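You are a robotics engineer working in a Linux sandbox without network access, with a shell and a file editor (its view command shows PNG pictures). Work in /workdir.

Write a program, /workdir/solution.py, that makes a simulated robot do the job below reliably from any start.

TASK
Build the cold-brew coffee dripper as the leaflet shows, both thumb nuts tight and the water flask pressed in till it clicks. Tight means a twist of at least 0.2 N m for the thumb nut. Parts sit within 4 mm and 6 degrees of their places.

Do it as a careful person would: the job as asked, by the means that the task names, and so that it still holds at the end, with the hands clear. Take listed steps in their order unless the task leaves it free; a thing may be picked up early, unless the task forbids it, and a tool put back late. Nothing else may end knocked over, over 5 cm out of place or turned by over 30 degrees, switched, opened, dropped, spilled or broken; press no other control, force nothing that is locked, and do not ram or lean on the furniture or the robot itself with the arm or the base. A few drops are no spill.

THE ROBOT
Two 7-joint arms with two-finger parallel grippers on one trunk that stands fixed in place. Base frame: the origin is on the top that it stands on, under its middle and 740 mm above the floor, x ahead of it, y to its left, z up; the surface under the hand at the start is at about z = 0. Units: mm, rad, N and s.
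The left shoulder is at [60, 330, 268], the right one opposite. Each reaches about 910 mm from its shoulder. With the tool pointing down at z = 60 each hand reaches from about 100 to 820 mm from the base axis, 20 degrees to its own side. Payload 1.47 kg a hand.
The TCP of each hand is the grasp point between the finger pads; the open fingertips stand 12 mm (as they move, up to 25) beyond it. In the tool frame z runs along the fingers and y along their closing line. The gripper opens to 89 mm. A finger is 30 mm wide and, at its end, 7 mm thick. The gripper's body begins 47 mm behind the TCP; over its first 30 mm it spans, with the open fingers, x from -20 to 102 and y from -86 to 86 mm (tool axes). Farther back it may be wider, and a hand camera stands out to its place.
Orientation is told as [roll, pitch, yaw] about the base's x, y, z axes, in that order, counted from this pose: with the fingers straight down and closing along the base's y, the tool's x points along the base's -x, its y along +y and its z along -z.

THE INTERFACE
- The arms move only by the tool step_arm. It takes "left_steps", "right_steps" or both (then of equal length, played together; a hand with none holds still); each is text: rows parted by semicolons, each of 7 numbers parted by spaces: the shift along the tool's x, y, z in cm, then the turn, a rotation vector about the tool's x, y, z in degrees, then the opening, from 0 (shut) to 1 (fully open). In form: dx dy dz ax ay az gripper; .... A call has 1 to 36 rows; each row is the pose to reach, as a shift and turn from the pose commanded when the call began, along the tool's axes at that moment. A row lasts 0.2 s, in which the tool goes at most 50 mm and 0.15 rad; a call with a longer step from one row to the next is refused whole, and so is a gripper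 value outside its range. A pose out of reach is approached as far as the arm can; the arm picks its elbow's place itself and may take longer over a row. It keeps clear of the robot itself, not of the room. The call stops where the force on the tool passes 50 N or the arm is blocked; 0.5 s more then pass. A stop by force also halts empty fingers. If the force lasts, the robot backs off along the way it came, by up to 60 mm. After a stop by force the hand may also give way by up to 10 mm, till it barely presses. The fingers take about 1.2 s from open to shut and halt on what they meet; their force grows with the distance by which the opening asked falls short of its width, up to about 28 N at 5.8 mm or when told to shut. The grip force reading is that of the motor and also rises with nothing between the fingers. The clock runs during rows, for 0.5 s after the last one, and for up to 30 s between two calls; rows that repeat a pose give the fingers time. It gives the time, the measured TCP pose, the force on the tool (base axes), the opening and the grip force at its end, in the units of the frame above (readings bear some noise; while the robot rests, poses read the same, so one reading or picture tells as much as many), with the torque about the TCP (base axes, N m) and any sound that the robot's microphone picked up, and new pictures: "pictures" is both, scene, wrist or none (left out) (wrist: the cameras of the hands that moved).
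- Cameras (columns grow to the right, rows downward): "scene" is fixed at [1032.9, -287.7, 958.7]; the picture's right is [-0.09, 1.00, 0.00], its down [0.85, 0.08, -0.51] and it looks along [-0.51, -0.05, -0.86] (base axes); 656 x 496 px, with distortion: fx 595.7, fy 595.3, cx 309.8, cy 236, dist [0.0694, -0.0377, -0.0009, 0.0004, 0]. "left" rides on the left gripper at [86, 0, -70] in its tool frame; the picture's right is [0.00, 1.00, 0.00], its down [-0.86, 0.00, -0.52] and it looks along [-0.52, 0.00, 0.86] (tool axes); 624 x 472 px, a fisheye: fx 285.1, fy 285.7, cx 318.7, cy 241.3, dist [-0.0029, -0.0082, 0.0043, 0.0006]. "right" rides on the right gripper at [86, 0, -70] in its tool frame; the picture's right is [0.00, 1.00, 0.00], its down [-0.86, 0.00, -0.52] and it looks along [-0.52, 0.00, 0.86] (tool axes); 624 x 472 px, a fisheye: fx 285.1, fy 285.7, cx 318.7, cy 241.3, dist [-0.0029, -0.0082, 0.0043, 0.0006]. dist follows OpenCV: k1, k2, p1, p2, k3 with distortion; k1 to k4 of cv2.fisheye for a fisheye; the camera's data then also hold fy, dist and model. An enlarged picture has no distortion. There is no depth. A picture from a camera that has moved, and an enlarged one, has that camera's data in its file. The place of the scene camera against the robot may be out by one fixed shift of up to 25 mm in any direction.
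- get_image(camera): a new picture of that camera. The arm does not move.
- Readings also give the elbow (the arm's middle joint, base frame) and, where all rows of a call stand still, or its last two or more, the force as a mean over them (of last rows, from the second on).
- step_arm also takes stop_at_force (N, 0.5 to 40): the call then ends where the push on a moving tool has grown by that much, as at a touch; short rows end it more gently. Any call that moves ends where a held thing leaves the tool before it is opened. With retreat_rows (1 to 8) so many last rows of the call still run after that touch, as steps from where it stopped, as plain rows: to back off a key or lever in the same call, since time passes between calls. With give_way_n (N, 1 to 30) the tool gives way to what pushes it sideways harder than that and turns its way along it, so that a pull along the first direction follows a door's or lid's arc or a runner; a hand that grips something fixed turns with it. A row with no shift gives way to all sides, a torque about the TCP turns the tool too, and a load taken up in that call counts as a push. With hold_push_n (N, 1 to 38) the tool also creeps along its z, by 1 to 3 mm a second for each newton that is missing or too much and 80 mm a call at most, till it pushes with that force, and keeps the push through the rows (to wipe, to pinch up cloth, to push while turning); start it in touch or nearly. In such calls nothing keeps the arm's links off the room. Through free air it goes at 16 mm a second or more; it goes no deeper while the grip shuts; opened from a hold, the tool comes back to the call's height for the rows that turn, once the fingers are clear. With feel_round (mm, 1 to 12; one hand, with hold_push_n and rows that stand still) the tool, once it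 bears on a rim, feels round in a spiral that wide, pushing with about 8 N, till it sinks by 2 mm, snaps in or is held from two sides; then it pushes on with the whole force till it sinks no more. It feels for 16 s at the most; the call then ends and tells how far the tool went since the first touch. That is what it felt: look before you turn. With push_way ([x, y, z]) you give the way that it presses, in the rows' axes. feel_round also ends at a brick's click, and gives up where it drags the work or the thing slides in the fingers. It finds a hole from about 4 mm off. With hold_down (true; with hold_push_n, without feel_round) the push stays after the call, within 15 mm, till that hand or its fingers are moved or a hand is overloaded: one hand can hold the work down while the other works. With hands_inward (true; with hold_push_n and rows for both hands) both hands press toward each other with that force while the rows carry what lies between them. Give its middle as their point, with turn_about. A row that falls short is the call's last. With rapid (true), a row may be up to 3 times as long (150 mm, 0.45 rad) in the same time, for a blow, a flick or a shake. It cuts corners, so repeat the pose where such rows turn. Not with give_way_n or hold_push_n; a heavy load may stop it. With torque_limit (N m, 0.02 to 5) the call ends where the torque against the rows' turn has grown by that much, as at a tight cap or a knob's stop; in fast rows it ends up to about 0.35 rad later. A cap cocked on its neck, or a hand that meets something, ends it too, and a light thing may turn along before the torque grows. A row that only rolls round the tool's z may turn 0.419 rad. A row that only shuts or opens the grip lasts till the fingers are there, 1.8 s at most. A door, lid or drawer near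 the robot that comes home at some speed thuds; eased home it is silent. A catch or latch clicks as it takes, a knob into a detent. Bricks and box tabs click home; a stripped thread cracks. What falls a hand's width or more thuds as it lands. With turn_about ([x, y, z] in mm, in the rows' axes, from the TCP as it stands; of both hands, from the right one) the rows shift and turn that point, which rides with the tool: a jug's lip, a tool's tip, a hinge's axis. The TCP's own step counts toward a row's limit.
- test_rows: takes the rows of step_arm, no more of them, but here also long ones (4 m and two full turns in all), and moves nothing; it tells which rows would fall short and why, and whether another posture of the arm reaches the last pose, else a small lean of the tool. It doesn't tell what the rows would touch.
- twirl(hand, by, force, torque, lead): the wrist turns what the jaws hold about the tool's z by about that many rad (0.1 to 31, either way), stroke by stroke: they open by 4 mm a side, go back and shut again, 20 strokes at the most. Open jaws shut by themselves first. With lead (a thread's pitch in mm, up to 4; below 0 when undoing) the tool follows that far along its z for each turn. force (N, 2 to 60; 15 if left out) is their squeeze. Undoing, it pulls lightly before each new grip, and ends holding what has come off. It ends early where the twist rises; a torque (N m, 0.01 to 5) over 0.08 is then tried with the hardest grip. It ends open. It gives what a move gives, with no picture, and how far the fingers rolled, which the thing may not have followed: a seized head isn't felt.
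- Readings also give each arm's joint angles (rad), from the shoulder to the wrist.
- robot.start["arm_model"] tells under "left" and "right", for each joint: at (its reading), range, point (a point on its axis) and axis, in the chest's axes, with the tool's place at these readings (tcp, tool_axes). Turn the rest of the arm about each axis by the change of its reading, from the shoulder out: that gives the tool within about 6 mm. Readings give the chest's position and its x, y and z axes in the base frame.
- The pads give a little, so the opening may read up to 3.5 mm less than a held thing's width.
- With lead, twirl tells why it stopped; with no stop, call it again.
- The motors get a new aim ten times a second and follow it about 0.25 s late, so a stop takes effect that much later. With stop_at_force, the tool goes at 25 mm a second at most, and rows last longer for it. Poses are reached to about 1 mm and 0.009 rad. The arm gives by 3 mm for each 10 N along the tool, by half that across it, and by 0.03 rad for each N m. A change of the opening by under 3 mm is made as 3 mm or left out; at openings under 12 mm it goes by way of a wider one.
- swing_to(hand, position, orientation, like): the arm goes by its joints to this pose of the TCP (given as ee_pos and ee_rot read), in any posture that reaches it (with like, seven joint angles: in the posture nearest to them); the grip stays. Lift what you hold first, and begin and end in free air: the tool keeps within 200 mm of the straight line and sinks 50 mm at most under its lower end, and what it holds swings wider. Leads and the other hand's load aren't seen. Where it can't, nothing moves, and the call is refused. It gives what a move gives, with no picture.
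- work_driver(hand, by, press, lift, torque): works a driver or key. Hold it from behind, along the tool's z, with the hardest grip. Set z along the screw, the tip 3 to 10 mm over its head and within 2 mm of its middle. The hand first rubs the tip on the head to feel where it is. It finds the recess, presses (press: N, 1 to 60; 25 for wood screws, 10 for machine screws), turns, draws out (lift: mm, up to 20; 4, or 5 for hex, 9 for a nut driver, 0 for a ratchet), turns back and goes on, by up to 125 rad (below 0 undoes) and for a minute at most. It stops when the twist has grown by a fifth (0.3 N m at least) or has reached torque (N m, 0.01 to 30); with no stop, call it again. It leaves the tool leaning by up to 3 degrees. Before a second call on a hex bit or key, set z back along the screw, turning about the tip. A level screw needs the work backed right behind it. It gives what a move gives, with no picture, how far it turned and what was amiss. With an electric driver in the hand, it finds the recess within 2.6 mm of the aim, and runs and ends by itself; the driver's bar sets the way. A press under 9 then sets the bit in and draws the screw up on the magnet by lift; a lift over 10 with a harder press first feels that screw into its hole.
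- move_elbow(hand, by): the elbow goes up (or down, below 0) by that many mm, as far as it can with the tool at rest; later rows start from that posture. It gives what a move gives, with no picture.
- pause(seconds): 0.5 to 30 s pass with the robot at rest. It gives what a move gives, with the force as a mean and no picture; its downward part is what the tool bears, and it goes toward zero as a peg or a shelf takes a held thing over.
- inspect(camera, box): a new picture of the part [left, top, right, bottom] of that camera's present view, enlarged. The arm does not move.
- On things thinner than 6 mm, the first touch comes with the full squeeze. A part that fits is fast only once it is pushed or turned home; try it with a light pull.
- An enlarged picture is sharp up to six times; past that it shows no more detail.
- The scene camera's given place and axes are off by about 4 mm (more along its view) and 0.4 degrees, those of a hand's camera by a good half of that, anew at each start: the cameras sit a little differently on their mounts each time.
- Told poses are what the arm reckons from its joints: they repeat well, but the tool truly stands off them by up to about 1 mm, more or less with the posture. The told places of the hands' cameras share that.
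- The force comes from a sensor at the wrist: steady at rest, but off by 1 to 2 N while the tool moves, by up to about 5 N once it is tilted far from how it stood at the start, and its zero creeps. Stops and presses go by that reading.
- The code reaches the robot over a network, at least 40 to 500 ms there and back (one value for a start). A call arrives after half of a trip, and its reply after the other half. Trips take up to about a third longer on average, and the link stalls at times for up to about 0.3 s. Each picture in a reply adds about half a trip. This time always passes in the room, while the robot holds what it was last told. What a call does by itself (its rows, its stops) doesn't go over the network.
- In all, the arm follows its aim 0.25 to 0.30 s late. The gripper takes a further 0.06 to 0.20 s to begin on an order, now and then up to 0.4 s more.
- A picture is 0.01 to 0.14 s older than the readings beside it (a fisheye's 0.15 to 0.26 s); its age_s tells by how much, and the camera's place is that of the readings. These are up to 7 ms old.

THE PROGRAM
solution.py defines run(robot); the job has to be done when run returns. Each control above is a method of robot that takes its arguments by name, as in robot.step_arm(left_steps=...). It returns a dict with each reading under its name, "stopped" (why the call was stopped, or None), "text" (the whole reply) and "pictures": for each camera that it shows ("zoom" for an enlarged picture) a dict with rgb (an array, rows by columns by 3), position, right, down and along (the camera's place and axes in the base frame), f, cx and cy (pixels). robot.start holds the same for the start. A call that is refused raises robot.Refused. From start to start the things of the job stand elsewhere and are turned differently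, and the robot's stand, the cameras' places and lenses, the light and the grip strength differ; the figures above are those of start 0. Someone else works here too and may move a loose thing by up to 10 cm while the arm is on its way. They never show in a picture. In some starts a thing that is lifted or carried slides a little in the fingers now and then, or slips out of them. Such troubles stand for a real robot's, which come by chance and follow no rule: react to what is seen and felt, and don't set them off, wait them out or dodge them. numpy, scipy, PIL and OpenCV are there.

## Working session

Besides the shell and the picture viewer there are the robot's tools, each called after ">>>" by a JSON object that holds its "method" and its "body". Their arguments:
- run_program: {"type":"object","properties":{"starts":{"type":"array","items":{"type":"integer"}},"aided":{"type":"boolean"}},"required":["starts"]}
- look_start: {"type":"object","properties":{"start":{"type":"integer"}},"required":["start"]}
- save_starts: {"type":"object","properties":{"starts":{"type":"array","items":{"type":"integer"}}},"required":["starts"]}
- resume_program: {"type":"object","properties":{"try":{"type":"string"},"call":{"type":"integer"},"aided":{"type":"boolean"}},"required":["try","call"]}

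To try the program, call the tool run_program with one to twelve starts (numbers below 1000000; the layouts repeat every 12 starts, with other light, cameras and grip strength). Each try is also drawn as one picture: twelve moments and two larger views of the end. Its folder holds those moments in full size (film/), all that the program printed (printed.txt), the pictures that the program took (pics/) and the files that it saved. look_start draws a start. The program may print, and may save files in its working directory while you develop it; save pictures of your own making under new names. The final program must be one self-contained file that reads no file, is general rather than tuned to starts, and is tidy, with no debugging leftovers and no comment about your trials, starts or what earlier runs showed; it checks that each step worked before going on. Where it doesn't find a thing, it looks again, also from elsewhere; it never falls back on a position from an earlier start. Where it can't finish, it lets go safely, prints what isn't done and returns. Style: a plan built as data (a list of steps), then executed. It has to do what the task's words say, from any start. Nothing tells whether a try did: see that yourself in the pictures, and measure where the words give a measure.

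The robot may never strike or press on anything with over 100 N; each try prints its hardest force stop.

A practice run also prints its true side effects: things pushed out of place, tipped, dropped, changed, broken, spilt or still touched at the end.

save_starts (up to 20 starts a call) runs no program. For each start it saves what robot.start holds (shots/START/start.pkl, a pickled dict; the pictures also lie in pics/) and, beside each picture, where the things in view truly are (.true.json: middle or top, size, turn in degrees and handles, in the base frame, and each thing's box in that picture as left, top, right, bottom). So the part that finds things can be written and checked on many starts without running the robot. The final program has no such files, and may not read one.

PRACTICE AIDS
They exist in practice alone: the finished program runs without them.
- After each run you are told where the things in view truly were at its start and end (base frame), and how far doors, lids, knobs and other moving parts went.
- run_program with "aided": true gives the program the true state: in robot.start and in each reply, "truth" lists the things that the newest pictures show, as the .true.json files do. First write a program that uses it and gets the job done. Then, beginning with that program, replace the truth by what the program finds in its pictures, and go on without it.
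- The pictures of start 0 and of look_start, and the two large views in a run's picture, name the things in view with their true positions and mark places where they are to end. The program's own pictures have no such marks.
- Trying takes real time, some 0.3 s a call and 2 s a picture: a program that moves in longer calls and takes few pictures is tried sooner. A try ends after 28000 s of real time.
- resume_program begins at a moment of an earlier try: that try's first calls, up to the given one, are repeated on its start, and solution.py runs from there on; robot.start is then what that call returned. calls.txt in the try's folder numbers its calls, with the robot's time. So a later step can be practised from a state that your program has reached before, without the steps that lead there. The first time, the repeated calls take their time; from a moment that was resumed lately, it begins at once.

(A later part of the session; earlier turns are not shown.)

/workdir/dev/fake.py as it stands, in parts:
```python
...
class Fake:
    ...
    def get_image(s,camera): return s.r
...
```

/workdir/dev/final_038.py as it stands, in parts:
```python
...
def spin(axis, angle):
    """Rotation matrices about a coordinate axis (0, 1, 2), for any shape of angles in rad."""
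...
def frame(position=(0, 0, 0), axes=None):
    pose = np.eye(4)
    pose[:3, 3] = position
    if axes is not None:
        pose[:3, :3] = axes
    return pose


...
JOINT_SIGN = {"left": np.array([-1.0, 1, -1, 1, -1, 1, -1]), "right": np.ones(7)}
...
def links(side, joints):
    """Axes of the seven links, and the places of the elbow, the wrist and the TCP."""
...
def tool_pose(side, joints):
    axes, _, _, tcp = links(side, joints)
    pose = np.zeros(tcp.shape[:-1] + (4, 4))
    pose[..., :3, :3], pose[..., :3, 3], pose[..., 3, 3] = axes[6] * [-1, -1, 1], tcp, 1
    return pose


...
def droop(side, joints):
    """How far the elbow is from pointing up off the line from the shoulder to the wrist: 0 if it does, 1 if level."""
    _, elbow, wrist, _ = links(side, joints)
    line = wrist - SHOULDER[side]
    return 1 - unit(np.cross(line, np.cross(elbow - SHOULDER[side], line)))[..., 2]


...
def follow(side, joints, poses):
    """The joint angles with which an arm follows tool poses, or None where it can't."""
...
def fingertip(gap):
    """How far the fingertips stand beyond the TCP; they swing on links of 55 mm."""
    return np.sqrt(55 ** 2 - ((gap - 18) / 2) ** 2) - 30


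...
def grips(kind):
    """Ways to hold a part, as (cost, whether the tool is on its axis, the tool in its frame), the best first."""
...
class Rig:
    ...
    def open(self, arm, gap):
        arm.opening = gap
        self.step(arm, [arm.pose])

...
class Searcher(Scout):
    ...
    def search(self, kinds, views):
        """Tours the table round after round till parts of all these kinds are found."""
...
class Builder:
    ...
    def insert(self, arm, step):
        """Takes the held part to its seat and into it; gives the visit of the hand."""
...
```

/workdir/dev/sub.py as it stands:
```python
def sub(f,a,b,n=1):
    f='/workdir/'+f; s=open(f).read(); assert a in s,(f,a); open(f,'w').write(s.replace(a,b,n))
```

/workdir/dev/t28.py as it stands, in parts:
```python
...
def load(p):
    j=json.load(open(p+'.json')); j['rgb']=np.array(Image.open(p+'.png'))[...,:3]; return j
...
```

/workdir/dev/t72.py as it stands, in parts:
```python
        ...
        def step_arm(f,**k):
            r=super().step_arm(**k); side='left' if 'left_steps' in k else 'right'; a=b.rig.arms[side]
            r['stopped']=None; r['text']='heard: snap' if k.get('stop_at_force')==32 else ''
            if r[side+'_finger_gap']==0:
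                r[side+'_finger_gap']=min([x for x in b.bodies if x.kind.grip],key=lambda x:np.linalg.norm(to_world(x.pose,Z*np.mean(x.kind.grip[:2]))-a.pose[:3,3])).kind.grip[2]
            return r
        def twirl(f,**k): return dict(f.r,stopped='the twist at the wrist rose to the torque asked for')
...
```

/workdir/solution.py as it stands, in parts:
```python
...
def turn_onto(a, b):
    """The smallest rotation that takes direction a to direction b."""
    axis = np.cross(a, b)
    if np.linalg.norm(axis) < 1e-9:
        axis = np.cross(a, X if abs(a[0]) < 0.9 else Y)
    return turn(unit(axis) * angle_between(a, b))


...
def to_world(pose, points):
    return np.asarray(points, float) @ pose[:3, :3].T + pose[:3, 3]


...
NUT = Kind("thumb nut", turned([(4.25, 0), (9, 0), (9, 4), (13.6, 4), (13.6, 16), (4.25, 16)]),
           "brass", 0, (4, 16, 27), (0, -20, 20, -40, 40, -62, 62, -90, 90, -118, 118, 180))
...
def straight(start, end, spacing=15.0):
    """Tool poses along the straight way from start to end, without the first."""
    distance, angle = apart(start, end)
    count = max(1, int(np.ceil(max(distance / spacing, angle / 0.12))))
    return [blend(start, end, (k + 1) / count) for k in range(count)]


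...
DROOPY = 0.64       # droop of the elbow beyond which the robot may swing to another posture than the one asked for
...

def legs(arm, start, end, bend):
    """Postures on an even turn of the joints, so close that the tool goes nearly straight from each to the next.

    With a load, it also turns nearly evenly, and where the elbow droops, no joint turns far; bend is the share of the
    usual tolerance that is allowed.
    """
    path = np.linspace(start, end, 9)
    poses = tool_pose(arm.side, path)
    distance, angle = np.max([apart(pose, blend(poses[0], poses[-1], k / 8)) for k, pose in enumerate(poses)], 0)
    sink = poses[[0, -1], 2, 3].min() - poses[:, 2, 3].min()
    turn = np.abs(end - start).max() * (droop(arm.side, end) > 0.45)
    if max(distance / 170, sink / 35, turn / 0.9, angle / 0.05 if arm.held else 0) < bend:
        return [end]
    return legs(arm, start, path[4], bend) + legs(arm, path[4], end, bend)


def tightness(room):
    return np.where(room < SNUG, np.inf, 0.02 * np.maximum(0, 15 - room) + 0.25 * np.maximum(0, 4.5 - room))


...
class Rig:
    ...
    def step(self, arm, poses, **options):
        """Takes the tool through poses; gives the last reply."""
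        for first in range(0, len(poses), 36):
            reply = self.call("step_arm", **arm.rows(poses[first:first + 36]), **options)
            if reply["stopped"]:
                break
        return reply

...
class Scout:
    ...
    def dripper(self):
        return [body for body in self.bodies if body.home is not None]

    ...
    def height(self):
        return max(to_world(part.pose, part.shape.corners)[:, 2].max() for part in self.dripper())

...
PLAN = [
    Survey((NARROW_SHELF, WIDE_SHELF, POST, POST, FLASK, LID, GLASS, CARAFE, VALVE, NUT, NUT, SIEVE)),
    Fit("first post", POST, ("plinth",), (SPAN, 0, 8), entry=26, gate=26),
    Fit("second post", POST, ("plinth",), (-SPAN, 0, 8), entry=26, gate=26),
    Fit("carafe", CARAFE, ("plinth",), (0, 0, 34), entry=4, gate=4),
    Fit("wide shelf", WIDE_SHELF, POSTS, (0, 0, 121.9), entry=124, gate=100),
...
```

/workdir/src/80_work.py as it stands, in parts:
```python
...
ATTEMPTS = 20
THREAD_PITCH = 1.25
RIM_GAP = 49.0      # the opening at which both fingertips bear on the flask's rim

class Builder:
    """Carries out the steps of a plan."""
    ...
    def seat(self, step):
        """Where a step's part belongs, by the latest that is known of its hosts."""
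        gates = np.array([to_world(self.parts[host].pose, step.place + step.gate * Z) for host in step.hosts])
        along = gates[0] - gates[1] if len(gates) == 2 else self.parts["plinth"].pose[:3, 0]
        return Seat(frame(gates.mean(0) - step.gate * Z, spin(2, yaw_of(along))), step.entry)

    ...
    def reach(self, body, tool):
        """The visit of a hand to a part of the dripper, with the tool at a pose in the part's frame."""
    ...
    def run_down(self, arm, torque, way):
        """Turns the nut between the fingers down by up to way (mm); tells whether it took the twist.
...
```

```bash
cd /workdir && cat > dev/t73.py <<'E'
import sys,glob,re,pickle,numpy as np
sys.path.insert(0,'/workdir/dev')
import final_038 as S
np.set_printoptions(precision=2,suppress=True,linewidth=200)
rows=[]
for d in sorted(glob.glob('/workdir/runs/0[23]*_start*')):
    try:
        L=open(d+'/log.txt').read().splitlines(); F=pickle.load(open(d+'/fits.pkl','rb'))
    except Exception as e: continue
    last=None;grp=[]
    for l in L:
        m=re.match(r'\s+fit#(\d+)',l)
        if m:
            k=int(m[1])
            if grp and last is not None:
                side='right' if ' twirl r ' in grp[0] else 'left'
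                a,b=F[last]['arms'][side],F[k]['arms'][side]
                rolled=[float(x) for g in grp for x in re.findall(r'rolled: ([-\d.]+)',g)]
                st=[int(x) for g in grp for x in re.findall(r'strokes: (\d+)',g)]
                rows.append((d[-12:],side,a[0][:3,3],a[1],b[1],rolled,st,'torque asked' in grp[-1]))
            grp=[];last=k
        elif ' twirl ' in l: grp.append(l)
pickle.dump(rows,open('/tmp/tw.pkl','wb'))
print(len(rows))
E
python3 dev/t73.py && python3 - <<'E'
import sys,pickle,numpy as np
sys.path.insert(0,'/workdir/dev')
import final_038 as S
np.set_printoptions(precision=2,suppress=True,linewidth=200)
rows=pickle.load(open('/tmp/tw.pkl','rb'))
rows=[r for r in rows if r[5] and r[5][0]>3]
print(len(rows))
for r in sorted(rows,key=lambda r:r[3][6])[::4]:
    print(r[0],r[1][0],int(r[2][0]),'q7',round(r[3][6],2),'->',round(r[4][6],2),'droop %.2f -> %.2f'%(S.droop(r[1],r[3]),S.droop(r[1],r[4])),'dq %.2f'%np.abs(r[3]-r[4])[:6].max(),r[5],r[6],r[7])
print('largest drift')
for r in sorted(rows,key=lambda r:-np.abs(r[3]-r[4])[:6].max())[:10]:
    print(r[0],r[1][0],int(r[2][0]),r[3],r[4],'droop %.2f -> %.2f'%(S.droop(r[1],r[3]),S.droop(r[1],r[4])),r[5],r[6],r[7])
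E
```

```text
265
179
/027_start74 r 300 q7 -2.6 -> 0.45 droop 0.45 -> 0.50 dq 0.13 [19.199, 18.151, 1.257] [7, 7, 2] True
/029_start95 r 407 q7 -2.26 -> 0.6 droop 0.35 -> 0.45 dq 0.42 [21.118, 4.852] [7, 4] True
/022_start37 r 300 q7 -1.64 -> 1.98 droop 0.47 -> 0.59 dq 0.28 [18.675, 17.628, 1.588] [7, 7, 3] True
/026_start62 r 407 q7 -0.74 -> 1.63 droop 0.30 -> 0.53 dq 1.16 [20.42, 15.708, 2.112] [7, 6, 3] True
031_start111 r 301 q7 -0.72 -> 1.86 droop 0.44 -> 0.57 dq 0.45 [19.548, 15.882, 2.426] [7, 6, 3] True
037_start134 r 300 q7 -0.72 -> 1.86 droop 0.44 -> 0.57 dq 0.47 [19.548, 15.882, 2.426] [7, 6, 3] True
/022_start32 r 301 q7 -0.6 -> 1.38 droop 0.47 -> 0.54 dq 0.14 [15.533, 16.581, 5.411] [6, 7, 5] True
037_start135 r 301 q7 -0.53 -> 2.04 droop 0.45 -> 0.59 dq 0.44 [19.024, 16.232, 2.443] [7, 6, 3] True
/022_start48 r 301 q7 -0.45 -> 2.19 droop 0.44 -> 0.59 dq 0.56 [19.548, 15.708, 2.443] [7, 6, 3] True
/029_start85 r 407 q7 -0.33 -> 1.71 droop 0.32 -> 0.63 dq 1.78 [19.024, 16.93, 2.112] [7, 6, 3] True
031_start114 r 407 q7 -0.26 -> 1.7 droop 0.34 -> 0.63 dq 1.94 [19.024, 16.93, 2.025] [7, 6, 3] True
031_start116 r 410 q7 -0.18 -> 1.36 droop 0.31 -> 0.47 dq 1.14 [18.85, 16.755, 2.461] [7, 6, 4] True
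030_start104 r 408 q7 -0.12 -> 1.91 droop 0.32 -> 0.56 dq 1.49 [19.897, 15.708, 2.496] [7, 6, 3] True
/029_start88 r 407 q7 0.03 -> 2.06 droop 0.30 -> 0.66 dq 1.36 [19.722, 15.708, 2.513] [7, 6, 3] True
030_start101 r 299 q7 0.04 -> 0.97 droop 0.45 -> 0.52 dq 0.15 [19.024, 15.708, 3.543] [7, 6, 4] True
037_start137 r 301 q7 0.1 -> 0.91 droop 0.44 -> 0.51 dq 0.23 [19.024, 15.708, 3.508] [7, 6, 5] True
037_start140 r 300 q7 0.17 -> 0.53 droop 0.44 -> 0.50 dq 0.27 [19.024, 15.708, 3.194] [7, 6, 5] True
/027_start81 r 300 q7 0.22 -> 0.42 droop 0.49 -> 0.51 dq 0.72 [19.373, 15.708, 3.142] [7, 6, 4] True
033_start125 r 302 q7 0.31 -> 0.11 droop 0.45 -> 0.49 dq 0.13 [18.85, 15.533, 3.735] [7, 6, 4] True
/026_start47 r 409 q7 0.46 -> 0.88 droop 0.31 -> 0.45 dq 0.69 [19.199, 15.708, 3.246] [7, 6, 4] True
033_start119 r 409 q7 0.47 -> 2.33 droop 0.30 -> 0.83 dq 1.42 [19.199, 15.708, 2.496] [7, 6, 3] True
/029_start94 r 406 q7 0.52 -> 2.48 droop 0.30 -> 0.91 dq 1.56 [19.199, 15.708, 2.531] [7, 6, 3] True
/026_start40 r 301 q7 0.58 -> 0.18 droop 0.45 -> 0.50 dq 0.13 [18.5, 15.708, 3.718] [7, 6, 4] True
030_start100 r 302 q7 0.59 -> 0.18 droop 0.44 -> 0.48 dq 0.12 [18.5, 15.708, 3.7] [7, 6, 4] True
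/029_start95 r 300 q7 0.8 -> 0.63 droop 0.45 -> 0.50 dq 0.13 [18.326, 15.533, 4.363] [7, 6, 5] True
/022_start35 r 301 q7 0.8 -> 0.48 droop 0.45 -> 0.50 dq 0.15 [18.326, 15.533, 4.154] [7, 6, 4] True
/029_start85 r 301 q7 0.81 -> 0.37 droop 0.45 -> 0.49 dq 0.13 [18.326, 15.708, 4.032] [7, 6, 4] True
037_start132 r 301 q7 0.87 -> 0.4 droop 0.44 -> 0.49 dq 0.14 [18.326, 15.533, 4.171] [7, 6, 4] True
/029_start95 r 405 q7 1.01 -> 0.4 droop 0.32 -> 0.69 dq 1.10 [12.392, 0.0] [6, 0] False
033_start126 r 301 q7 1.07 -> 0.59 droop 0.45 -> 0.50 dq 0.13 [17.977, 15.708, 4.154] [7, 6, 4] True
037_start138 r 303 q7 1.08 -> 0.6 droop 0.45 -> 0.50 dq 0.12 [17.977, 15.708, 4.136] [7, 6, 4] True
033_start121 r 300 q7 1.08 -> 0.67 droop 0.45 -> 0.51 dq 0.14 [17.977, 15.708, 4.154] [7, 6, 4] True
/030_start97 r 302 q7 1.09 -> 0.7 droop 0.44 -> 0.50 dq 0.14 [17.977, 15.708, 4.189] [7, 6, 4] True
/026_start69 r 301 q7 1.77 -> 0.84 droop 0.48 -> 0.51 dq 0.86 [17.802, 15.708, 4.573] [7, 6, 4] True
/026_start69 r 407 q7 1.82 -> 0.98 droop 0.37 -> 0.50 dq 1.69 [16.755, 17.104, 4.503] [6, 6, 4] True
/021_start45 r 406 q7 1.9 -> 0.85 droop 0.37 -> 0.43 dq 1.65 [16.755, 17.104, 4.049] [6, 6, 4] True
030_start105 r 301 q7 1.99 -> 1.06 droop 0.47 -> 0.52 dq 0.83 [17.453, 15.708, 4.59] [7, 6, 4] True
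/030_start96 r 407 q7 2.05 -> 1.61 droop 0.31 -> 0.45 dq 0.77 [17.628, 15.533, 4.869] [7, 6, 5] True
/029_start86 r 407 q7 2.06 -> 1.4 droop 0.31 -> 0.55 dq 1.02 [17.628, 15.708, 4.503] [7, 6, 5] True
033_start120 r 405 q7 2.33 -> 1.38 droop 0.31 -> 0.50 dq 0.89 [17.279, 15.708, 5.044] [7, 6, 4] True
033_start127 r 407 q7 2.34 -> 1.09 droop 0.34 -> 0.52 dq 1.69 [16.232, 17.104, 4.59] [6, 6, 4] True
/029_start92 r 301 q7 2.35 -> 1.72 droop 0.46 -> 0.56 dq 0.28 [16.755, 15.533, 5.48] [6, 6, 4] True
/021_start39 r 406 q7 2.46 -> 1.51 droop 0.31 -> 0.49 dq 1.26 [16.057, 16.93, 5.061] [6, 6, 4] True
/029_start89 r 406 q7 2.49 -> 1.52 droop 0.32 -> 0.57 dq 0.80 [17.104, 15.708, 5.149] [6, 6, 4] True
030_start103 r 408 q7 2.54 -> 1.43 droop 0.33 -> 0.49 dq 1.49 [16.057, 16.93, 5.061] [6, 6, 4] True
largest drift
/027_start54 r 407 [ 0.86 -0.6  -0.64  2.25 -0.36  1.4   0.9 ] [-1.59 -1.13  0.84  2.06  0.81  1.9   2.48] droop 0.39 -> 0.89 [17.802, 17.104, 2.531] [7, 6, 3] True
/027_start81 r 405 [ 0.7  -0.55 -0.53  2.26 -0.28  1.37 -2.35] [-1.5  -1.02  0.85  2.07  0.73  1.83  2.32] droop 0.35 -> 0.79 [21.118, 16.249] [7, 7] True
/021_start42 r 407 [ 0.85 -0.59 -0.63  2.25 -0.35  1.4  -0.16] [-1.25 -0.84  0.83  2.09  0.57  1.66  1.58] droop 0.38 -> 0.62 [19.024, 16.93, 2.025] [7, 6, 3] True
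031_start114 r 407 [ 0.65 -0.53 -0.5   2.26 -0.25  1.36 -0.27] [-1.28 -0.85  0.83  2.1   0.59  1.67  1.71] droop 0.34 -> 0.63 [19.024, 16.93, 2.025] [7, 6, 3] True
/027_start74 r 404 [ 0.34 -0.48 -0.25  2.27 -0.12  1.34 -2.48] [-1.59 -1.15  0.83  2.07  0.81  1.91  2.39] droop 0.32 -> 0.92 [21.118, 16.301] [7, 7] True
/029_start90 r 410 [ 0.7  -0.53 -0.53  2.24 -0.26  1.36 -0.27] [-1.2  -0.8   0.8   2.1   0.55  1.64  1.75] droop 0.34 -> 0.59 [19.024, 16.93, 2.007] [7, 6, 3] True
033_start126 r 405 [ 0.66 -0.53 -0.5   2.25 -0.25  1.37 -0.27] [-1.24 -0.8   0.81  2.09  0.55  1.66  1.72] droop 0.35 -> 0.59 [19.024, 16.93, 1.99] [7, 6, 3] True
037_start138 r 409 [ 0.68 -0.52 -0.52  2.24 -0.25  1.37 -0.27] [-1.21 -0.79  0.81  2.1   0.55  1.63  1.7 ] droop 0.34 -> 0.58 [19.024, 16.93, 2.059] [7, 6, 3] True
037_start141 r 406 [ 0.72 -0.53 -0.55  2.25 -0.27  1.38  2.39] [-1.17 -0.75  0.81  2.1   0.5   1.62  1.36] droop 0.35 -> 0.55 [16.232, 17.104, 4.73] [6, 6, 4] True
/029_start85 r 407 [ 0.5  -0.49 -0.38  2.25 -0.18  1.35 -0.33] [-1.28 -0.85  0.83  2.09  0.58  1.68  1.71] droop 0.32 -> 0.63 [19.024, 16.93, 2.112] [7, 6, 3] True
```

```bash
cd /workdir
cat > dev/probe_tw.py <<'E'
import numpy as np
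np.set_printoptions(precision=2, suppress=True, linewidth=200)


def run(robot):
    def show(tag, r):
        extra = [l for l in r["text"].splitlines() if not l.startswith(("left", "right", "time", "chest"))]
        print(tag, "t%.0f" % r["time"], r["right_ee_pos"], r["right_ee_rot"], r["right_joint angles"], r["right_elbow"], r["right_contact_force"], r["right_finger_gap"], extra)
        return r

    r = show("start", robot.start)
    for i in range(12):
        by = 2.2 - r["right_joint angles"][6]
        if by > 0.1:
            r = show("twirl %.2f" % by, robot.twirl(hand="right", by=by, force=15, torque=0.3, lead=1.25))
            if r["stopped"]:
                break
        else:
            r = show("open", robot.step_arm(right_steps="0 0 0 0 0 0 0.46"))
        back = -2.3 - r["right_joint angles"][6]
        n = int(np.ceil(abs(back) / 0.35))
        wrap = lambda a: (a + 180) % 360 - 180
        rows = "; ".join("0 0 0 0 0 %.3f %.3f" % (wrap(np.degrees(back * (k + 1) / n)), r["right_finger_gap"] / 88.9) for k in range(n))
        r = show("back %.2f" % back, robot.step_arm(right_steps=rows))
E
cp dev/probe_tw.py solution.py
```

```text
(no output)
```

>>> {"method": "resume_program", "body": {"try": "runs/038_start143", "call": 448, "aided": true}}

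```text
start 143: the program ran to its end; ended at 1120 s after 9 calls; force stops 0; side effects: none; picture: runs/040_start143/film.png
truly, at the start (base frame, mm): stepped post middle [438.0, -184.0, 27.0], turned 56.0 degrees; stepped post middle [484.0, -138.0, 27.0], turned 56.0 degrees; small carafe middle [105.0, -212.0, 45.0], turned 21.0 degrees; wide shelf middle [509.0, -396.0, 24.0], turned -135.0 degrees; grounds glass middle [279.0, -110.0, 46.0], turned -125.0 degrees; drip sieve middle [368.0, 11.0, 31.0], turned 165.0 degrees; narrow shelf middle [587.0, -474.0, 24.0], turned -135.0 degrees; drip valve middle [135.0, 67.0, 17.0], turned 49.0 degrees; flask lid middle [79.0, -106.0, 26.0], turned -17.0 degrees; thumb nut middle [693.0, -492.0, 8.0], turned -125.0 degrees; thumb nut middle [620.0, -567.0, 8.0], turned -145.0 degrees; water flask middle [191.0, -309.0, 32.0], turned -149.0 degrees; dripper leaflet middle [349.0, -678.0, 133.0], turned 147.0 degrees; dripper plinth middle [354.0, -269.0, 30.0], turned 135.0 degrees; dripper parts board middle [396.0, -226.0, 20.0], turned 135.0 degrees
truly, at the end (base frame, mm): stepped post middle [301.0, -216.0, 142.0], turned -136.0 degrees; stepped post middle [407.0, -321.0, 142.0], turned -135.0 degrees; small carafe middle [354.0, -268.0, 84.0], turned -12.0 degrees; wide shelf middle [354.0, -269.0, 146.0], turned 136.0 degrees; grounds glass middle [355.0, -269.0, 164.0], turned -155.0 degrees; drip sieve middle [356.0, -267.0, 194.0], turned 135.0 degrees; narrow shelf middle [354.0, -267.0, 246.0], turned -44.0 degrees; drip valve middle [135.0, 67.0, 17.0], turned 49.0 degrees; flask lid middle [79.0, -106.0, 26.0], turned -17.0 degrees; thumb nut middle [300.0, -216.0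, 259.0], turned -104.0 degrees; thumb nut middle [408.0, -320.0, 264.0], turned 151.0 degrees; water flask middle [191.0, -309.0, 32.0], turned -149.0 degrees; dripper plinth middle [354.0, -269.0, 30.0], turned 135.0 degrees; dripper parts board middle [396.0, -226.0, 20.0], turned 135.0 degrees; dripper leaflet middle [349.0, -678.0, 133.0], turned 147.0 degrees
start t1067 [410.2, -318.7, 297.0] [0.003, 0.03, 2.368] [-0.202, -0.464, 0.204, 2.279, 0.072, 1.299, 0.737] [-21.1, -302.1, 552.9] [-0.6, -0.4, 0.1] 26.8 ["stopped in row 12 (right hand): the force on the tool changed by as much as was asked; the commanded pose now lies on the row's line, as far along as the tool got"]
twirl 1.46 t1074 [410.0, -317.6, 296.6] [-0.028, 0.009, 0.908] [-0.45, -0.499, 0.405, 2.276, 0.173, 1.312, 2.103] [-19.0, -269.1, 547.9] [-0.6, -0.3, -0.7] 41.2 ['fingers rolled: 1.466', 'strokes: 2']
back -4.40 t1078 [410.0, -318.0, 296.5] [0.003, -0.026, -0.97] [0.398, -0.473, -0.284, 2.278, -0.157, 1.309, -1.988] [-16.0, -377.9, 552.0] [-0.5, -0.5, -0.7] 41.2 []
twirl 4.19 t1088 [410.5, -317.3, 295.7] [-0.024, 0.009, 1.122] [-0.393, -0.487, 0.358, 2.279, 0.152, 1.306, 1.909] [-19.2, -276.9, 550.2] [-0.6, -0.3, -0.4] 41.6 ['fingers rolled: 4.189', 'strokes: 2']
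back -4.21 t1091 [410.4, -317.7, 295.6] [0.0, -0.026, -0.951] [0.41, -0.473, -0.295, 2.278, -0.162, 1.309, -2.004] [-15.0, -379.0, 551.8] [-0.7, -0.4, -0.5] 41.6 []
twirl 4.20 t1101 [410.6, -317.2, 294.8] [-0.028, 0.012, 1.128] [-0.379, -0.485, 0.349, 2.283, 0.145, 1.3, 1.911] [-19.9, -279.2, 550.1] [-0.7, -0.4, -0.3] 41.2 ['fingers rolled: 4.206', 'strokes: 2']
back -4.21 t1104 [411.0, -318.0, 295.2] [0.002, -0.026, -0.942] [0.419, -0.473, -0.302, 2.279, -0.164, 1.306, -2.011] [-15.0, -380.1, 552.2] [-0.6, -0.3, -0.2] 41.2 []
twirl 4.21 t1115 [411.4, -317.3, 294.8] [-0.026, 0.006, 1.124] [-0.37, -0.482, 0.34, 2.283, 0.147, 1.297, 1.915] [-19.1, -280.1, 551.1] [-0.7, -0.3, -0.4] 41.2 ['fingers rolled: 4.206', 'strokes: 2']
back -4.21 t1118 [412.1, -318.0, 294.7] [0.007, -0.024, -0.937] [0.421, -0.473, -0.307, 2.281, -0.162, 1.3, -2.018] [-14.9, -381.1, 552.0] [-0.6, -0.3, -0.5] 41.2 []
twirl 4.22 t1120 [412.0, -317.9, 297.6] [0.019, -0.028, -0.941] [0.419, -0.483, -0.305, 2.283, -0.162, 1.295, -2.014] [-18.0, -381.8, 551.0] [-0.7, -0.5, -0.7] 0.0 ['fingers rolled: 0.0', 'strokes: 0', 'stopped: the grip shut on nothing']
```

```bash
cd /workdir && cp dev/final_038.py solution.py && cat runs/040_start143/printed.txt | cut -c1-330
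```

```text
start t1067 [410.2, -318.7, 297.0] [0.003, 0.03, 2.368] [-0.202, -0.464, 0.204, 2.279, 0.072, 1.299, 0.737] [-21.1, -302.1, 552.9] [-0.6, -0.4, 0.1] 26.8 ["stopped in row 12 (right hand): the force on the tool changed by as much as was asked; the commanded pose now lies on the row's line, as far along as the tool got"]
twirl 1.46 t1074 [410.0, -317.6, 296.6] [-0.028, 0.009, 0.908] [-0.45, -0.499, 0.405, 2.276, 0.173, 1.312, 2.103] [-19.0, -269.1, 547.9] [-0.6, -0.3, -0.7] 41.2 ['fingers rolled: 1.466', 'strokes: 2']
back -4.40 t1078 [410.0, -318.0, 296.5] [0.003, -0.026, -0.97] [0.398, -0.473, -0.284, 2.278, -0.157, 1.309, -1.988] [-16.0, -377.9, 552.0] [-0.5, -0.5, -0.7] 41.2 []
twirl 4.19 t1088 [410.5, -317.3, 295.7] [-0.024, 0.009, 1.122] [-0.393, -0.487, 0.358, 2.279, 0.152, 1.306, 1.909] [-19.2, -276.9, 550.2] [-0.6, -0.3, -0.4] 41.6 ['fingers rolled: 4.189', 'strokes: 2']
back -4.21 t1091 [410.4, -317.7, 295.6] [0.0, -0.026, -0.951] [0.41, -0.473, -0.295, 2.278, -0.162, 1.309, -2.004] [-15.0, -379.0, 551.8] [-0.7, -0.4, -0.5] 41.6 []
twirl 4.20 t1101 [410.6, -317.2, 294.8] [-0.028, 0.012, 1.128] [-0.379, -0.485, 0.349, 2.283, 0.145, 1.3, 1.911] [-19.9, -279.2, 550.1] [-0.7, -0.4, -0.3] 41.2 ['fingers rolled: 4.206', 'strokes: 2']
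back -4.21 t1104 [411.0, -318.0, 295.2] [0.002, -0.026, -0.942] [0.419, -0.473, -0.302, 2.279, -0.164, 1.306, -2.011] [-15.0, -380.1, 552.2] [-0.6, -0.3, -0.2] 41.2 []
twirl 4.21 t1115 [411.4, -317.3, 294.8] [-0.026, 0.006, 1.124] [-0.37, -0.482, 0.34, 2.283, 0.147, 1.297, 1.915] [-19.1, -280.1, 551.1] [-0.7, -0.3, -0.4] 41.2 ['fingers rolled: 4.206', 'strokes: 2']
back -4.21 t1118 [412.1, -318.0, 294.7] [0.007, -0.024, -0.937] [0.421, -0.473, -0.307, 2.281, -0.162, 1.3, -2.018] [-14.9, -381.1, 552.0] [-0.6, -0.3, -0.5] 41.2 []
twirl 4.22 t1120 [412.0, -317.9, 297.6] [0.019, -0.028, -0.941] [0.419, -0.483, -0.305, 2.283, -0.162, 1.295, -2.014] [-18.0, -381.8, 551.0] [-0.7, -0.5, -0.7] 0.0 ['fingers rolled: 0.0', 'strokes: 0', 'stopped: the grip shut on nothing']
```

```bash
cd /workdir && grep -n "^NUT\b\|^NUT =" -A4 solution.py; sed -n '/^class Kind/,/^PLINTH/p' solution.py | head -50; sed -n '/^def grips/,/^class Planner/p' solution.py; grep -n "run_down" -r src; cat build.sh final.sh; sed -n '/def run_down/,/def press/p' $(grep -l "def run_down" src/*)
```

```text
386:NUT = Kind("thumb nut", turned([(4.25, 0), (9, 0), (9, 4), (13.6, 4), (13.6, 16), (4.25, 16)]),
387-           "brass", 0, (4, 16, 27), (0, -20, 20, -40, 40, -62, 62, -90, 90, -118, 118, 180))
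388-VALVE = Kind("valve", turned([(0, 0), (1.4, 0), (3, 9), (12.7, 9), (12.7, 28), (20.75, 28), (20.75, 46), (16.3, 46),
389-                              (15.4, 45), (15.4, 32), (0, 32)], plain=(2, 9)),
390-             "brass", 0, (28, 46, 41.5), stands=False)
class Kind:
    name: str
    shape: Shape
    colour: str = ""
    folds: int = 0          # equal turns about z; 0 for a round part
    grip: tuple = ()        # lowest z, highest z and width of the stretch that the pads take
    leans: tuple = (0, -15, 15, -30, 30, -45, 45, -60, 60, -75, -90, 90, -135, 135)    # degrees from the tool to -z
    play: tuple = ((0.4, 0.4, 0.3), (0.003, 0.003, 0.004))     # how far (mm, rad) it may stand off its place
    stands: bool = True     # whether it stays upright on a flat top
    clarity: float = 1.0    # how well its edges show; less for glass


def turned(profile, plain=(), rounded=()):
    return Shape(Lathe(profile, plain=plain, rounded=rounded))


def block(length, width, x, y, bottom, top):
    return Slab([rectangle(length, width, x, y)], bottom, top)


def ring(inner, outer, bottom, top, centre=(0, 0)):
    return Lathe([(inner, bottom), (outer, bottom), (outer, top), (inner, top)], centre)


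SPAN = 75.1
BOARD_TOP = 11.0
SOCKETS = [rectangle(16.8, 16.8, x) for x in (SPAN, -SPAN)]

PLINTH = Kind("plinth", Shape(Slab([rectangle(210, 110, corner=12.5), *SOCKETS], 2, 34), ring(30.15, 34, 34, 38.1)),
def grips(kind):
    """Ways to hold a part, as (cost, whether the tool is on its axis, the tool in its frame), the best first."""
    low, high, width = kind.grip
    heights, step = np.arange(low + 0.25, high, 0.5), (high - low) ** 1.3 / 22
    found = []
    for lean in np.radians(kind.leans):
        axes, options = spin(1, lean) @ POINTING_DOWN, []
        for (aside, depth), height in itertools.product(PAD_SPOTS, np.arange(low - 6, high + 6, step)):
            tool = frame(Z * height - axes @ [aside, 0, fingertip(width) - depth], axes)
            x, _, z = to_local(tool, heights[:, None] * Z).T - np.array([[0], [0], [fingertip(width)]])
            pressed = (np.abs(x) < PAD_HALF_WIDTH - 2.5) & (z < -0.5) & (z > 2 - PAD_LENGTH)
            length, axial = pressed.sum() * 0.5, lean == aside == 0
            end_on = kind.clarity < 1 and angle_between(to_world(tool, HAND_CAMERA) - kind.shape.middle, Z) < 0.45
            if length >= 3 + (high - low) / 6 and (axial or kind.folds != 2):
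                options.append((1.8 * max(0, 1 - length / min(27, high - low - 2)) + 0.04 * abs(x[pressed].mean())
                                + 0.03 * max(0, 5 + z[pressed].mean()) + 0.004 * (high - heights[pressed].mean())
                                - 0.003 * z[pressed].mean() + 0.5 * np.arcsin(np.sin(lean)) ** 2 + 0.6 * (lean > 0)
                                + 2 * end_on, axial, tool))
        kept = []
        for cost, axial, tool in sorted(options, key=lambda option: option[0]):
            if all(np.linalg.norm(tool - other) > 0.9 * step for _, _, other in kept) and closes_freely(kind, tool):
                kept.append((cost, axial, tool))
        found += kept
    return sorted(found, key=lambda grip: grip[0])


def turns_about_axis(kind, free):
    """Turns of a hand about a part's axis; free says whether the pads may take another spot of the part."""
    if kind.folds == 2 and free:
        angles = np.radians([side + skew for side in (0, 180) for skew in (0, -20, 20, -30, 30, -38, 38)])
    else:
        angles = np.linspace(0, 2 * np.pi, kind.folds or 24, endpoint=False)
    return np.array([frame(axes=spin(2, angle)) for angle in angles])


class Planner:
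src/80_work.py:431:    def run_down(self, arm, torque, way):
src/80_work.py:454:        tight = self.run_down(arm, step.torque, nut.pose[2, 3] - self.seat(fit_step).pose[2, 3])
#!/bin/sh
# build.sh [extra files appended]
cd /workdir; cat src/*.py "$@" > solution.py; python3 -c "import ast;ast.parse(open('solution.py').read())" && wc -l solution.py
#!/bin/sh
cd /workdir; cat src/*.py | grep -v '#DEV$' > solution.py; python3 -c "import ast;ast.parse(open('solution.py').read())" && wc -l solution.py; awk 'length>120{print FILENAME": "FNR": "length}' solution.py; grep -n "LOG\|traceback" solution.py
    def run_down(self, arm, torque, way):
        """Turns the nut between the fingers down by up to way (mm); tells whether it took the twist.

        Between the bouts of turning, the open hand is brought back onto the nut's axis and to its height.
        """
        start, turns = arm.pose, 0
        for _ in range(5):
            reply = self.rig.call("twirl", hand=arm.side, by=31, force=15, torque=torque, lead=THREAD_PITCH)
            if reply["stopped"]:
                return "torque asked for" in reply["stopped"]
            turns += reply["fingers rolled"] / (2 * np.pi)
            goal = frame(start[:3, 3] - min(turns * THREAD_PITCH, way) * Z,
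                         turn_onto(arm.pose[:3, 2], start[:3, 2]) @ arm.pose[:3, :3])
            arm.opening = arm.gap
            self.rig.step(arm, straight(arm.pose, goal, 2), stop_at_force=6)
        return False

    def tighten(self, step):
        nut, fit_step, visit = self.parts[step.part], self.fits[step.part], self.at_nut
        if not visit:
            visit = self.reach(nut, next(tool for _, axial, tool in grips(NUT) if axial))
            self.hands.approach(nut, visit)
        arm, self.at_nut = self.rig.arms[visit.side], None
        tight = self.run_down(arm, step.torque, nut.pose[2, 3] - self.seat(fit_step).pose[2, 3])
        self.hands.release(arm, visit)
        self.adopt(fit_step, nut, 0)
        nut.home = None
        try:
            self.verify(arm, fit_step, nut, 0)
        except Setback as setback:
            height = nut.pose[2, 3] - self.seat(fit_step).pose[2, 3]
            if isinstance(setback, Astray) or not self.depth(fit_step, nut, 4):
                self.done.remove(fit_step)
            else:
                self.adopt(fit_step, nut, height)
            raise
        self.adopt(fit_step, nut, 0)
        if not tight:
            raise Setback(f"the {step.part} didn't take the twist")

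    def press(self, step):
```

```bash
cd /workdir && python3 - <<'E'
import sys,pickle,glob,re,numpy as np
sys.path.insert(0,'/workdir/dev')
import final_038 as S
np.set_printoptions(precision=2,suppress=True,linewidth=200)
print([ (round(c,2),t[:3,3].round(1).tolist()) for c,a,t in S.grips(S.NUT) if a], S.fingertip(27), S.fingertip(41))
rows=pickle.load(open('/tmp/tw.pkl','rb'))
z=np.array([r[2][2] for r in rows if r[5] and r[5][0]>3]); print('z at last look',np.percentile(z,[0,5,50,95,100]))
zs=[];zf=[]
for f in glob.glob('runs/03[0-7]*/log.txt'):
    L=open(f).read().splitlines()
    for i,l in enumerate(L):
        if ' twirl ' in l:
            p=[m for m in L[:i] if m.startswith('   [')]
            if ' twirl ' not in p[-2] and ' twirl ' not in p[-1] and 'rolled: 0.0' not in l:
                zs.append(float(re.search(r'-> \[[^,]+, [^,]+, ([-\d.]+)\]',p[-1])[1]))
            if 'torque asked' in l: zf.append(float(re.search(r'-> \[[^,]+, [^,]+, ([-\d.]+)\]',l)[1]))
print('z before first twirl',len(zs),np.percentile(zs,[0,5,25,50,75,95,100]))
print('z at tight',len(zf),np.percentile(zf,[0,5,25,50,75,95,100]))
E
echo; grep -h "leant\|hardest press" runs/0[23]*/log.txt | cut -c1-260 | awk 'NR<=12'; echo; grep -l "leant\|hardest press" runs/0[23]*/log.txt
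```

```text
[(np.float64(0.04), [0.0, 0.0, 30.5]), (np.float64(0.04), [0.0, 0.0, 29.5]), (np.float64(0.04), [0.0, 0.0, 28.3]), (np.float64(0.05), [0.0, 0.0, 27.2]), (np.float64(0.05), [0.0, 0.0, 26.0]), (np.float64(0.05), [0.0, 0.0, 24.9]), (np.float64(0.06), [0.0, 0.0, 23.7]), (np.float64(0.06), [0.0, 0.0, 22.6]), (np.float64(0.06), [0.0, 0.0, 21.4]), (np.float64(0.07), [0.0, 0.0, 20.3]), (np.float64(0.07), [0.0, 0.0, 19.1]), (np.float64(0.07), [-0.0, -0.0, 18.0]), (np.float64(0.08), [-0.0, -0.0, 16.8]), (np.float64(0.08), [0.0, 0.0, 15.6]), (np.float64(0.09), [0.0, 0.0, 14.5]), (np.float64(0.09), [0.0, 0.0, 13.3]), (np.float64(0.09), [0.0, 0.0, 12.2]), (np.float64(0.1), [0.0, 0.0, 11.0]), (np.float64(0.1), [0.0, 0.0, 9.9]), (np.float64(0.1), [0.0, 0.0, 8.7]), (np.float64(0.11), [0.0, 0.0, 7.6]), (np.float64(0.11), [0.0, 0.0, 6.4]), (np.float64(0.3), [0.0, 0.0, 31.7]), (np.float64(0.5), [0.0, 0.0, 32.8]), (np.float64(0.7), [0.0, 0.0, 34.1]), (np.float64(0.98), [0.0, 0.0, 35.2])] 24.815599969351787 23.784291386983988
z at last look [298.4  299.69 301.2  304.23 326.  ]
z before first twirl 122 [281.4  282.6  288.9  290.25 291.2  292.49 295.  ]
z at tight 142 [279.1  280.71 282.1  283.3  284.08 287.08 289.  ]
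```

```bash
cd /workdir && cat > dev/t74.py <<'E'
import sys,pickle,numpy as np
sys.path.insert(0,'/workdir/dev')
import final_038 as S
np.set_printoptions(precision=2,suppress=True,linewidth=200)
def roll(side,q,a):
    P=S.tool_pose(side,q); n=max(1,int(abs(a)/0.1))
    return S.follow(side,q,[P@S.frame(axes=S.spin(2,a*(k+1)/n)) for k in range(n)])
q=np.array([-0.45,-0.499,0.405,2.276,0.173,1.312,2.103]); print(roll('right',q,-4.4)[-1], 'robot: [0.398 -0.473 -0.284 2.278 -0.157 1.309 -1.988]')
rows=pickle.load(open('/tmp/tw.pkl','rb'))
print('sides',{s:sum(r[1]==s for r in rows) for s in ('left','right')})
out=[]
for r in rows:
    q=r[3];side=r[1];sg=S.JOINT_SIGN[side][6]
    a=roll(side,q,max(.1,2.2-sg*q[6]))
    if a is None: print('none',r[0],q); continue
    b=roll(side,a[-1],-2.2-sg*a[-1][6])
    w=np.vstack([a,b]); out.append((S.droop(side,w).max(),S.links(side,w)[1][:,2].min(),r[0],int(r[2][0]),q,a[-1],b[-1]))
out.sort(key=lambda o:-o[0])
for o in out[:8]: print('%.2f %.0f'%o[:2],*o[2:])
print(np.percentile([o[0] for o in out],[50,90,100]))
E
python3 dev/t74.py
```

```text
[ 0.39 -0.47 -0.27  2.28 -0.15  1.31 -1.99] robot: [0.398 -0.473 -0.284 2.278 -0.157 1.309 -1.988]
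sides {'left': 0, 'right': 265}
1.23 322 /021_start45 300 [-0.1  -0.81  0.36  2.4   0.25  1.52 -2.21] [-1.32 -1.53  0.64  2.28  0.83  2.18  1.33] [-0.36 -0.9   0.51  2.38  0.38  1.58 -1.49]
1.22 324 031_start118 299 [-0.1  -0.81  0.36  2.4   0.26  1.52 -2.21] [-1.32 -1.52  0.64  2.28  0.82  2.18  1.33] [-0.35 -0.89  0.5   2.38  0.39  1.58 -1.49]
1.15 342 /022_start35 299 [-0.   -0.79  0.3   2.41  0.21  1.5  -2.16] [-1.22 -1.46  0.66  2.3   0.8   2.1   1.35] [-0.23 -0.86  0.44  2.4   0.33  1.54 -1.49]
1.14 344 /026_start44 302 [-0.02 -0.78  0.32  2.39  0.21  1.51 -2.16] [-1.23 -1.45  0.68  2.28  0.8   2.1   1.36] [-0.25 -0.84  0.45  2.38  0.33  1.55 -1.49]
1.14 345 /029_start90 300 [ 0.   -0.78  0.3   2.4   0.2   1.51 -2.16] [-1.22 -1.45  0.67  2.29  0.79  2.1   1.35] [-0.23 -0.85  0.44  2.39  0.32  1.55 -1.49]
1.14 345 030_start104 300 [-0.   -0.79  0.29  2.4   0.21  1.5  -2.17] [-1.22 -1.45  0.67  2.3   0.8   2.1   1.35] [-0.24 -0.85  0.43  2.39  0.33  1.55 -1.49]
1.14 344 037_start132 299 [ 0.01 -0.79  0.29  2.41  0.21  1.5  -2.15] [-1.21 -1.45  0.67  2.3   0.79  2.09  1.35] [-0.22 -0.85  0.43  2.4   0.32  1.54 -1.49]
1.13 347 037_start138 302 [-0.01 -0.78  0.3   2.4   0.21  1.5  -2.16] [-1.22 -1.44  0.67  2.29  0.8   2.09  1.36] [-0.23 -0.84  0.44  2.39  0.32  1.54 -1.5 ]
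[0.58 0.87 1.23]
```

```bash
cd /workdir && grep -n "^DROOPY\|^ROOMY\|^SNUG" solution.py; cat > dev/t75.py <<'E'
import sys,pickle,numpy as np
sys.path.insert(0,'/workdir/dev')
import final_038 as S
np.set_printoptions(precision=2,suppress=True,linewidth=200)
rows=pickle.load(open('/tmp/tw.pkl','rb'))
d=np.array([np.abs(r[4]-r[3]).max() for r in rows if r[5] and r[5][0]<0.1]); print('make-sure: joint change',len(d),np.percentile(d,[0,50,90,100]))
def room(side,q,sense,lim,W):
    P=S.tool_pose(side,q); a=0; hi=max(S.droop(side,q),lim)
    while a<4.3:
        p=S.follow(side,q,[P@S.frame(axes=S.spin(2,sense*(a+.2)))])
        if p is None or sense*S.JOINT_SIGN[side][6]*p[0,6]>W or S.droop(side,p[0])>hi: break
        q,a=p[0],a+.2
    return a,q
for lim,W in ((S.DROOPY,2.4),(0.62,2.4),(0.7,2.4),(0.7,2.6)):
  for post in (300,407):
    w=[];z=[]
    for r in rows[::2]:
        if abs(r[2][0]-post)>30: continue
        a,q=room(r[1],r[3],1,lim,W); b,q2=room(r[1],q,-1,lim,W); w.append(b); z.append(min(S.links(r[1],x)[1][2] for x in (q,q2)))
    print(lim,W,post,'window',np.percentile(w,[0,5,25,50,100]),'elbow z',np.percentile(z,[0,50]))
E
python3 dev/t75.py
```

```text
1101:ROOMY = 20.0        # clearance (mm) at which a hand may swing
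1102:SNUG = 1.5          # least clearance of a hand on a straight way
1103:DROOPY = 0.64       # droop of the elbow beyond which the robot may swing to another posture than the one asked for
make-sure: joint change 46 [0.07 0.16 0.25 0.28]
0.64 2.4 300 window [1.4 1.8 4.4 4.4 4.4] elbow z [465.32 478.58]
0.64 2.4 407 window [2.6 2.8 3.8 4.4 4.4] elbow z [468.99 542.94]
0.62 2.4 300 window [1.2 1.6 4.4 4.4 4.4] elbow z [470.09 481.23]
0.62 2.4 407 window [2.6 2.6 3.6 4.4 4.4] elbow z [474.38 542.94]
0.7 2.4 300 window [1.8 2.2 4.4 4.4 4.4] elbow z [449.55 474.9 ]
0.7 2.4 407 window [3.  3.2 4.2 4.4 4.4] elbow z [454.05 542.94]
0.7 2.6 300 window [2.  2.4 4.4 4.4 4.4] elbow z [449.33 465.31]
0.7 2.6 407 window [3.2  3.4  4.25 4.4  4.4 ] elbow z [454.05 543.08]
```

```bash
cd /workdir/dev && grep -l "^def legs" ../src/* && python3 - <<'E'
from sub import *
import glob
plan=[f for f in glob.glob('../src/*.py') if '\ndef legs' in open(f).read()][0][3:]
sub(plan,'''def tightness(room):''','''def free_roll(arm, sense):
    """How far (rad) a hand can roll one way about its axis before its wrist nears its end or its elbow sinks."""
    side, joints = arm.side, arm.joints
    pose, most = tool_pose(side, joints), max(droop(side, joints), DROOPY)
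    for angle in np.arange(0, 4.5, 0.2):
        path = follow(side, joints, [pose @ frame(axes=spin(2, sense * (angle + 0.2)))])
        if path is None or sense * JOINT_SIGN[side][6] * path[0, 6] > 2.4 or droop(side, path[0]) > most:
            break
        joints = path[0]
    return float(angle)


def tightness(room):''')
sub('src/80_work.py','''    def run_down(self, arm, torque, way):
        """Turns the nut between the fingers down by up to way (mm); tells whether it took the twist.

        Between the bouts of turning, the open hand is brought back onto the nut's axis and to its height.
        """
        start, turns = arm.pose, 0
        for _ in range(5):
            reply = self.rig.call("twirl", hand=arm.side, by=31, force=15, torque=torque, lead=THREAD_PITCH)
            if reply["stopped"]:
                return "torque asked for" in reply["stopped"]
            turns += reply["fingers rolled"] / (2 * np.pi)
            goal = frame(start[:3, 3] - min(turns * THREAD_PITCH, way) * Z,
                         turn_onto(arm.pose[:3, 2], start[:3, 2]) @ arm.pose[:3, :3])
            arm.opening = arm.gap
            self.rig.step(arm, straight(arm.pose, goal, 2), stop_at_force=6)
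        return False
''','''    def run_down(self, arm, torque, place):
        """Turns the nut between the fingers down, stroke by stroke; tells whether it took the twist.

        The strokes are short enough to keep the elbow up off the dripper. Between them, the open hand goes to a
        place on the nut's axis and rolls back.
        """
        for _ in range(STROKES):
            stopped = self.rig.call("twirl", hand=arm.side, by=max(0.1, free_roll(arm, 1)), force=15, torque=torque,
                                    lead=THREAD_PITCH)["stopped"]
            if stopped:
                return "torque asked for" in stopped
            arm.opening = arm.gap
            goal = frame(place, turn_onto(arm.pose[:3, 2], -Z) @ arm.pose[:3, :3])
            self.rig.step(arm, straight(arm.pose, goal, 2), stop_at_force=6)
            angles = np.linspace(0, -free_roll(arm, -1), 14)
            self.rig.step(arm, [arm.pose @ frame(axes=spin(2, angle)) for angle in angles])
        return False
''')
sub('src/80_work.py','''        if not visit:
            visit = self.reach(nut, next(tool for _, axial, tool in grips(NUT) if axial))
''','''        tool = next(tool for _, axial, tool in grips(NUT) if axial)
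        if not visit:
            visit = self.reach(nut, tool)
''')
sub('src/80_work.py','''nut.pose[2, 3] - self.seat(fit_step).pose[2, 3])
        self.hands.release''','''to_world(self.seat(fit_step).pose, tool[:3, 3]))
        self.hands.release''')
sub('src/80_work.py','''THREAD_PITCH = 1.25
''','''STROKES = 25
THREAD_PITCH = 1.25
''')
E
cd /workdir && ./final.sh && diff dev/final_038.py solution.py | grep -c '^[<>]' && cp solution.py /tmp/new_final.py && cat /tmp/new_final.py - > solution.py <<'E'


def run(robot):
    np.set_printoptions(precision=2, suppress=True, linewidth=200)

    class Proxy:
        Refused = robot.Refused
        start = dict(robot.start, pictures={c: robot.get_image(camera=c)["pictures"][c] for c in ("scene", "left", "right")})

        def __getattr__(self, name):
            def call(**a):
                r = getattr(robot, name)(**a)
                extra = [l[:70] for l in r["text"].splitlines() if not l.startswith(("left", "right", "time", "chest"))]
                print(name[:5], round(a.get("by", 0), 1), "t%.0f" % r["time"], r["right_ee_pos"], "q7", r["right_joint angles"][6], "elbow", r["right_elbow"][2], r["right_contact_force"], r["right_finger_gap"], extra)
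                return r
            return call

    b = Builder(Proxy(), PLAN)
    print(b.run_down(b.rig.arms["right"], 0.3, np.array([408.5, -320.0, 281.5])))
E
```

```text
../src/50_planning.py
2604 solution.py
```

>>> {"method": "resume_program", "body": {"try": "runs/038_start143", "call": 448, "aided": true}}

```text
start 143: the program crashed; ended at 1067 s after 0 calls; force stops 0; side effects: tower nut1 is still touched; picture: runs/041_start143/film.png
truly, at the start (base frame, mm): stepped post middle [438.0, -184.0, 27.0], turned 56.0 degrees; stepped post middle [484.0, -138.0, 27.0], turned 56.0 degrees; small carafe middle [105.0, -212.0, 45.0], turned 21.0 degrees; wide shelf middle [509.0, -396.0, 24.0], turned -135.0 degrees; grounds glass middle [279.0, -110.0, 46.0], turned -125.0 degrees; drip sieve middle [368.0, 11.0, 31.0], turned 165.0 degrees; narrow shelf middle [587.0, -474.0, 24.0], turned -135.0 degrees; drip valve middle [135.0, 67.0, 17.0], turned 49.0 degrees; flask lid middle [79.0, -106.0, 26.0], turned -17.0 degrees; thumb nut middle [693.0, -492.0, 8.0], turned -125.0 degrees; thumb nut middle [620.0, -567.0, 8.0], turned -145.0 degrees; water flask middle [191.0, -309.0, 32.0], turned -149.0 degrees; dripper leaflet middle [349.0, -678.0, 133.0], turned 147.0 degrees; dripper plinth middle [354.0, -269.0, 30.0], turned 135.0 degrees; dripper parts board middle [396.0, -226.0, 20.0], turned 135.0 degrees
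truly, at the end (base frame, mm): stepped post middle [301.0, -216.0, 142.0], turned -136.0 degrees; stepped post middle [408.0, -320.0, 142.0], turned -135.0 degrees; small carafe middle [354.0, -268.0, 84.0], turned -12.0 degrees; wide shelf middle [355.0, -268.0, 146.0], turned 136.0 degrees; grounds glass middle [355.0, -268.0, 164.0], turned -154.0 degrees; drip sieve middle [357.0, -266.0, 194.0], turned 136.0 degrees; narrow shelf middle [355.0, -266.0, 246.0], turned -43.0 degrees; drip valve middle [135.0, 67.0, 17.0], turned 49.0 degrees; flask lid middle [79.0, -106.0, 26.0], turned -17.0 degrees; thumb nut middle [301.0, -215.0, 259.0], turned -103.0 degrees; thumb nut middle [410.0, -318.0, 267.0], turned -125.0 degrees; water flask middle [191.0, -309.0, 32.0], turned -149.0 degrees; dripper plinth middle [354.0, -269.0, 30.0], turned 135.0 degrees; dripper parts board middle [396.0, -226.0, 20.0], turned 135.0 degrees; dripper leaflet middle [349.0, -678.0, 133.0], turned 147.0 degrees
Traceback (most recent call last):
  File "solution.py", line 2602, in run
    builder = Builder(robot, PLAN)
  File "solution.py", line 2301, in __init__
    self.rig = Rig(robot, self.bodies)
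               ~~~^^^^^^^^^^^^^^^^^^^^
  File "solution.py", line 1620, in __init__
    self.arms = {side: Arm(side, robot.start) for side in SIDES}
                       ~~~^^^^^^^^^^^^^^^^^^^
  File "solution.py", line 1593, in __init__
    self.mount = inverse(self.pose) @ told_pose(start["pictures"][side])
                                                ~~~~~~~~~~~~~~~~~^^^^^^
KeyError: 'right'
```

```bash
cd /workdir && cp /tmp/new_final.py solution.py && tail -12 runs/041_start143/printed.txt | cut -c1-250 >/dev/null
```

```text
cp: cannot stat '/tmp/new_final.py': No such file or directory
```

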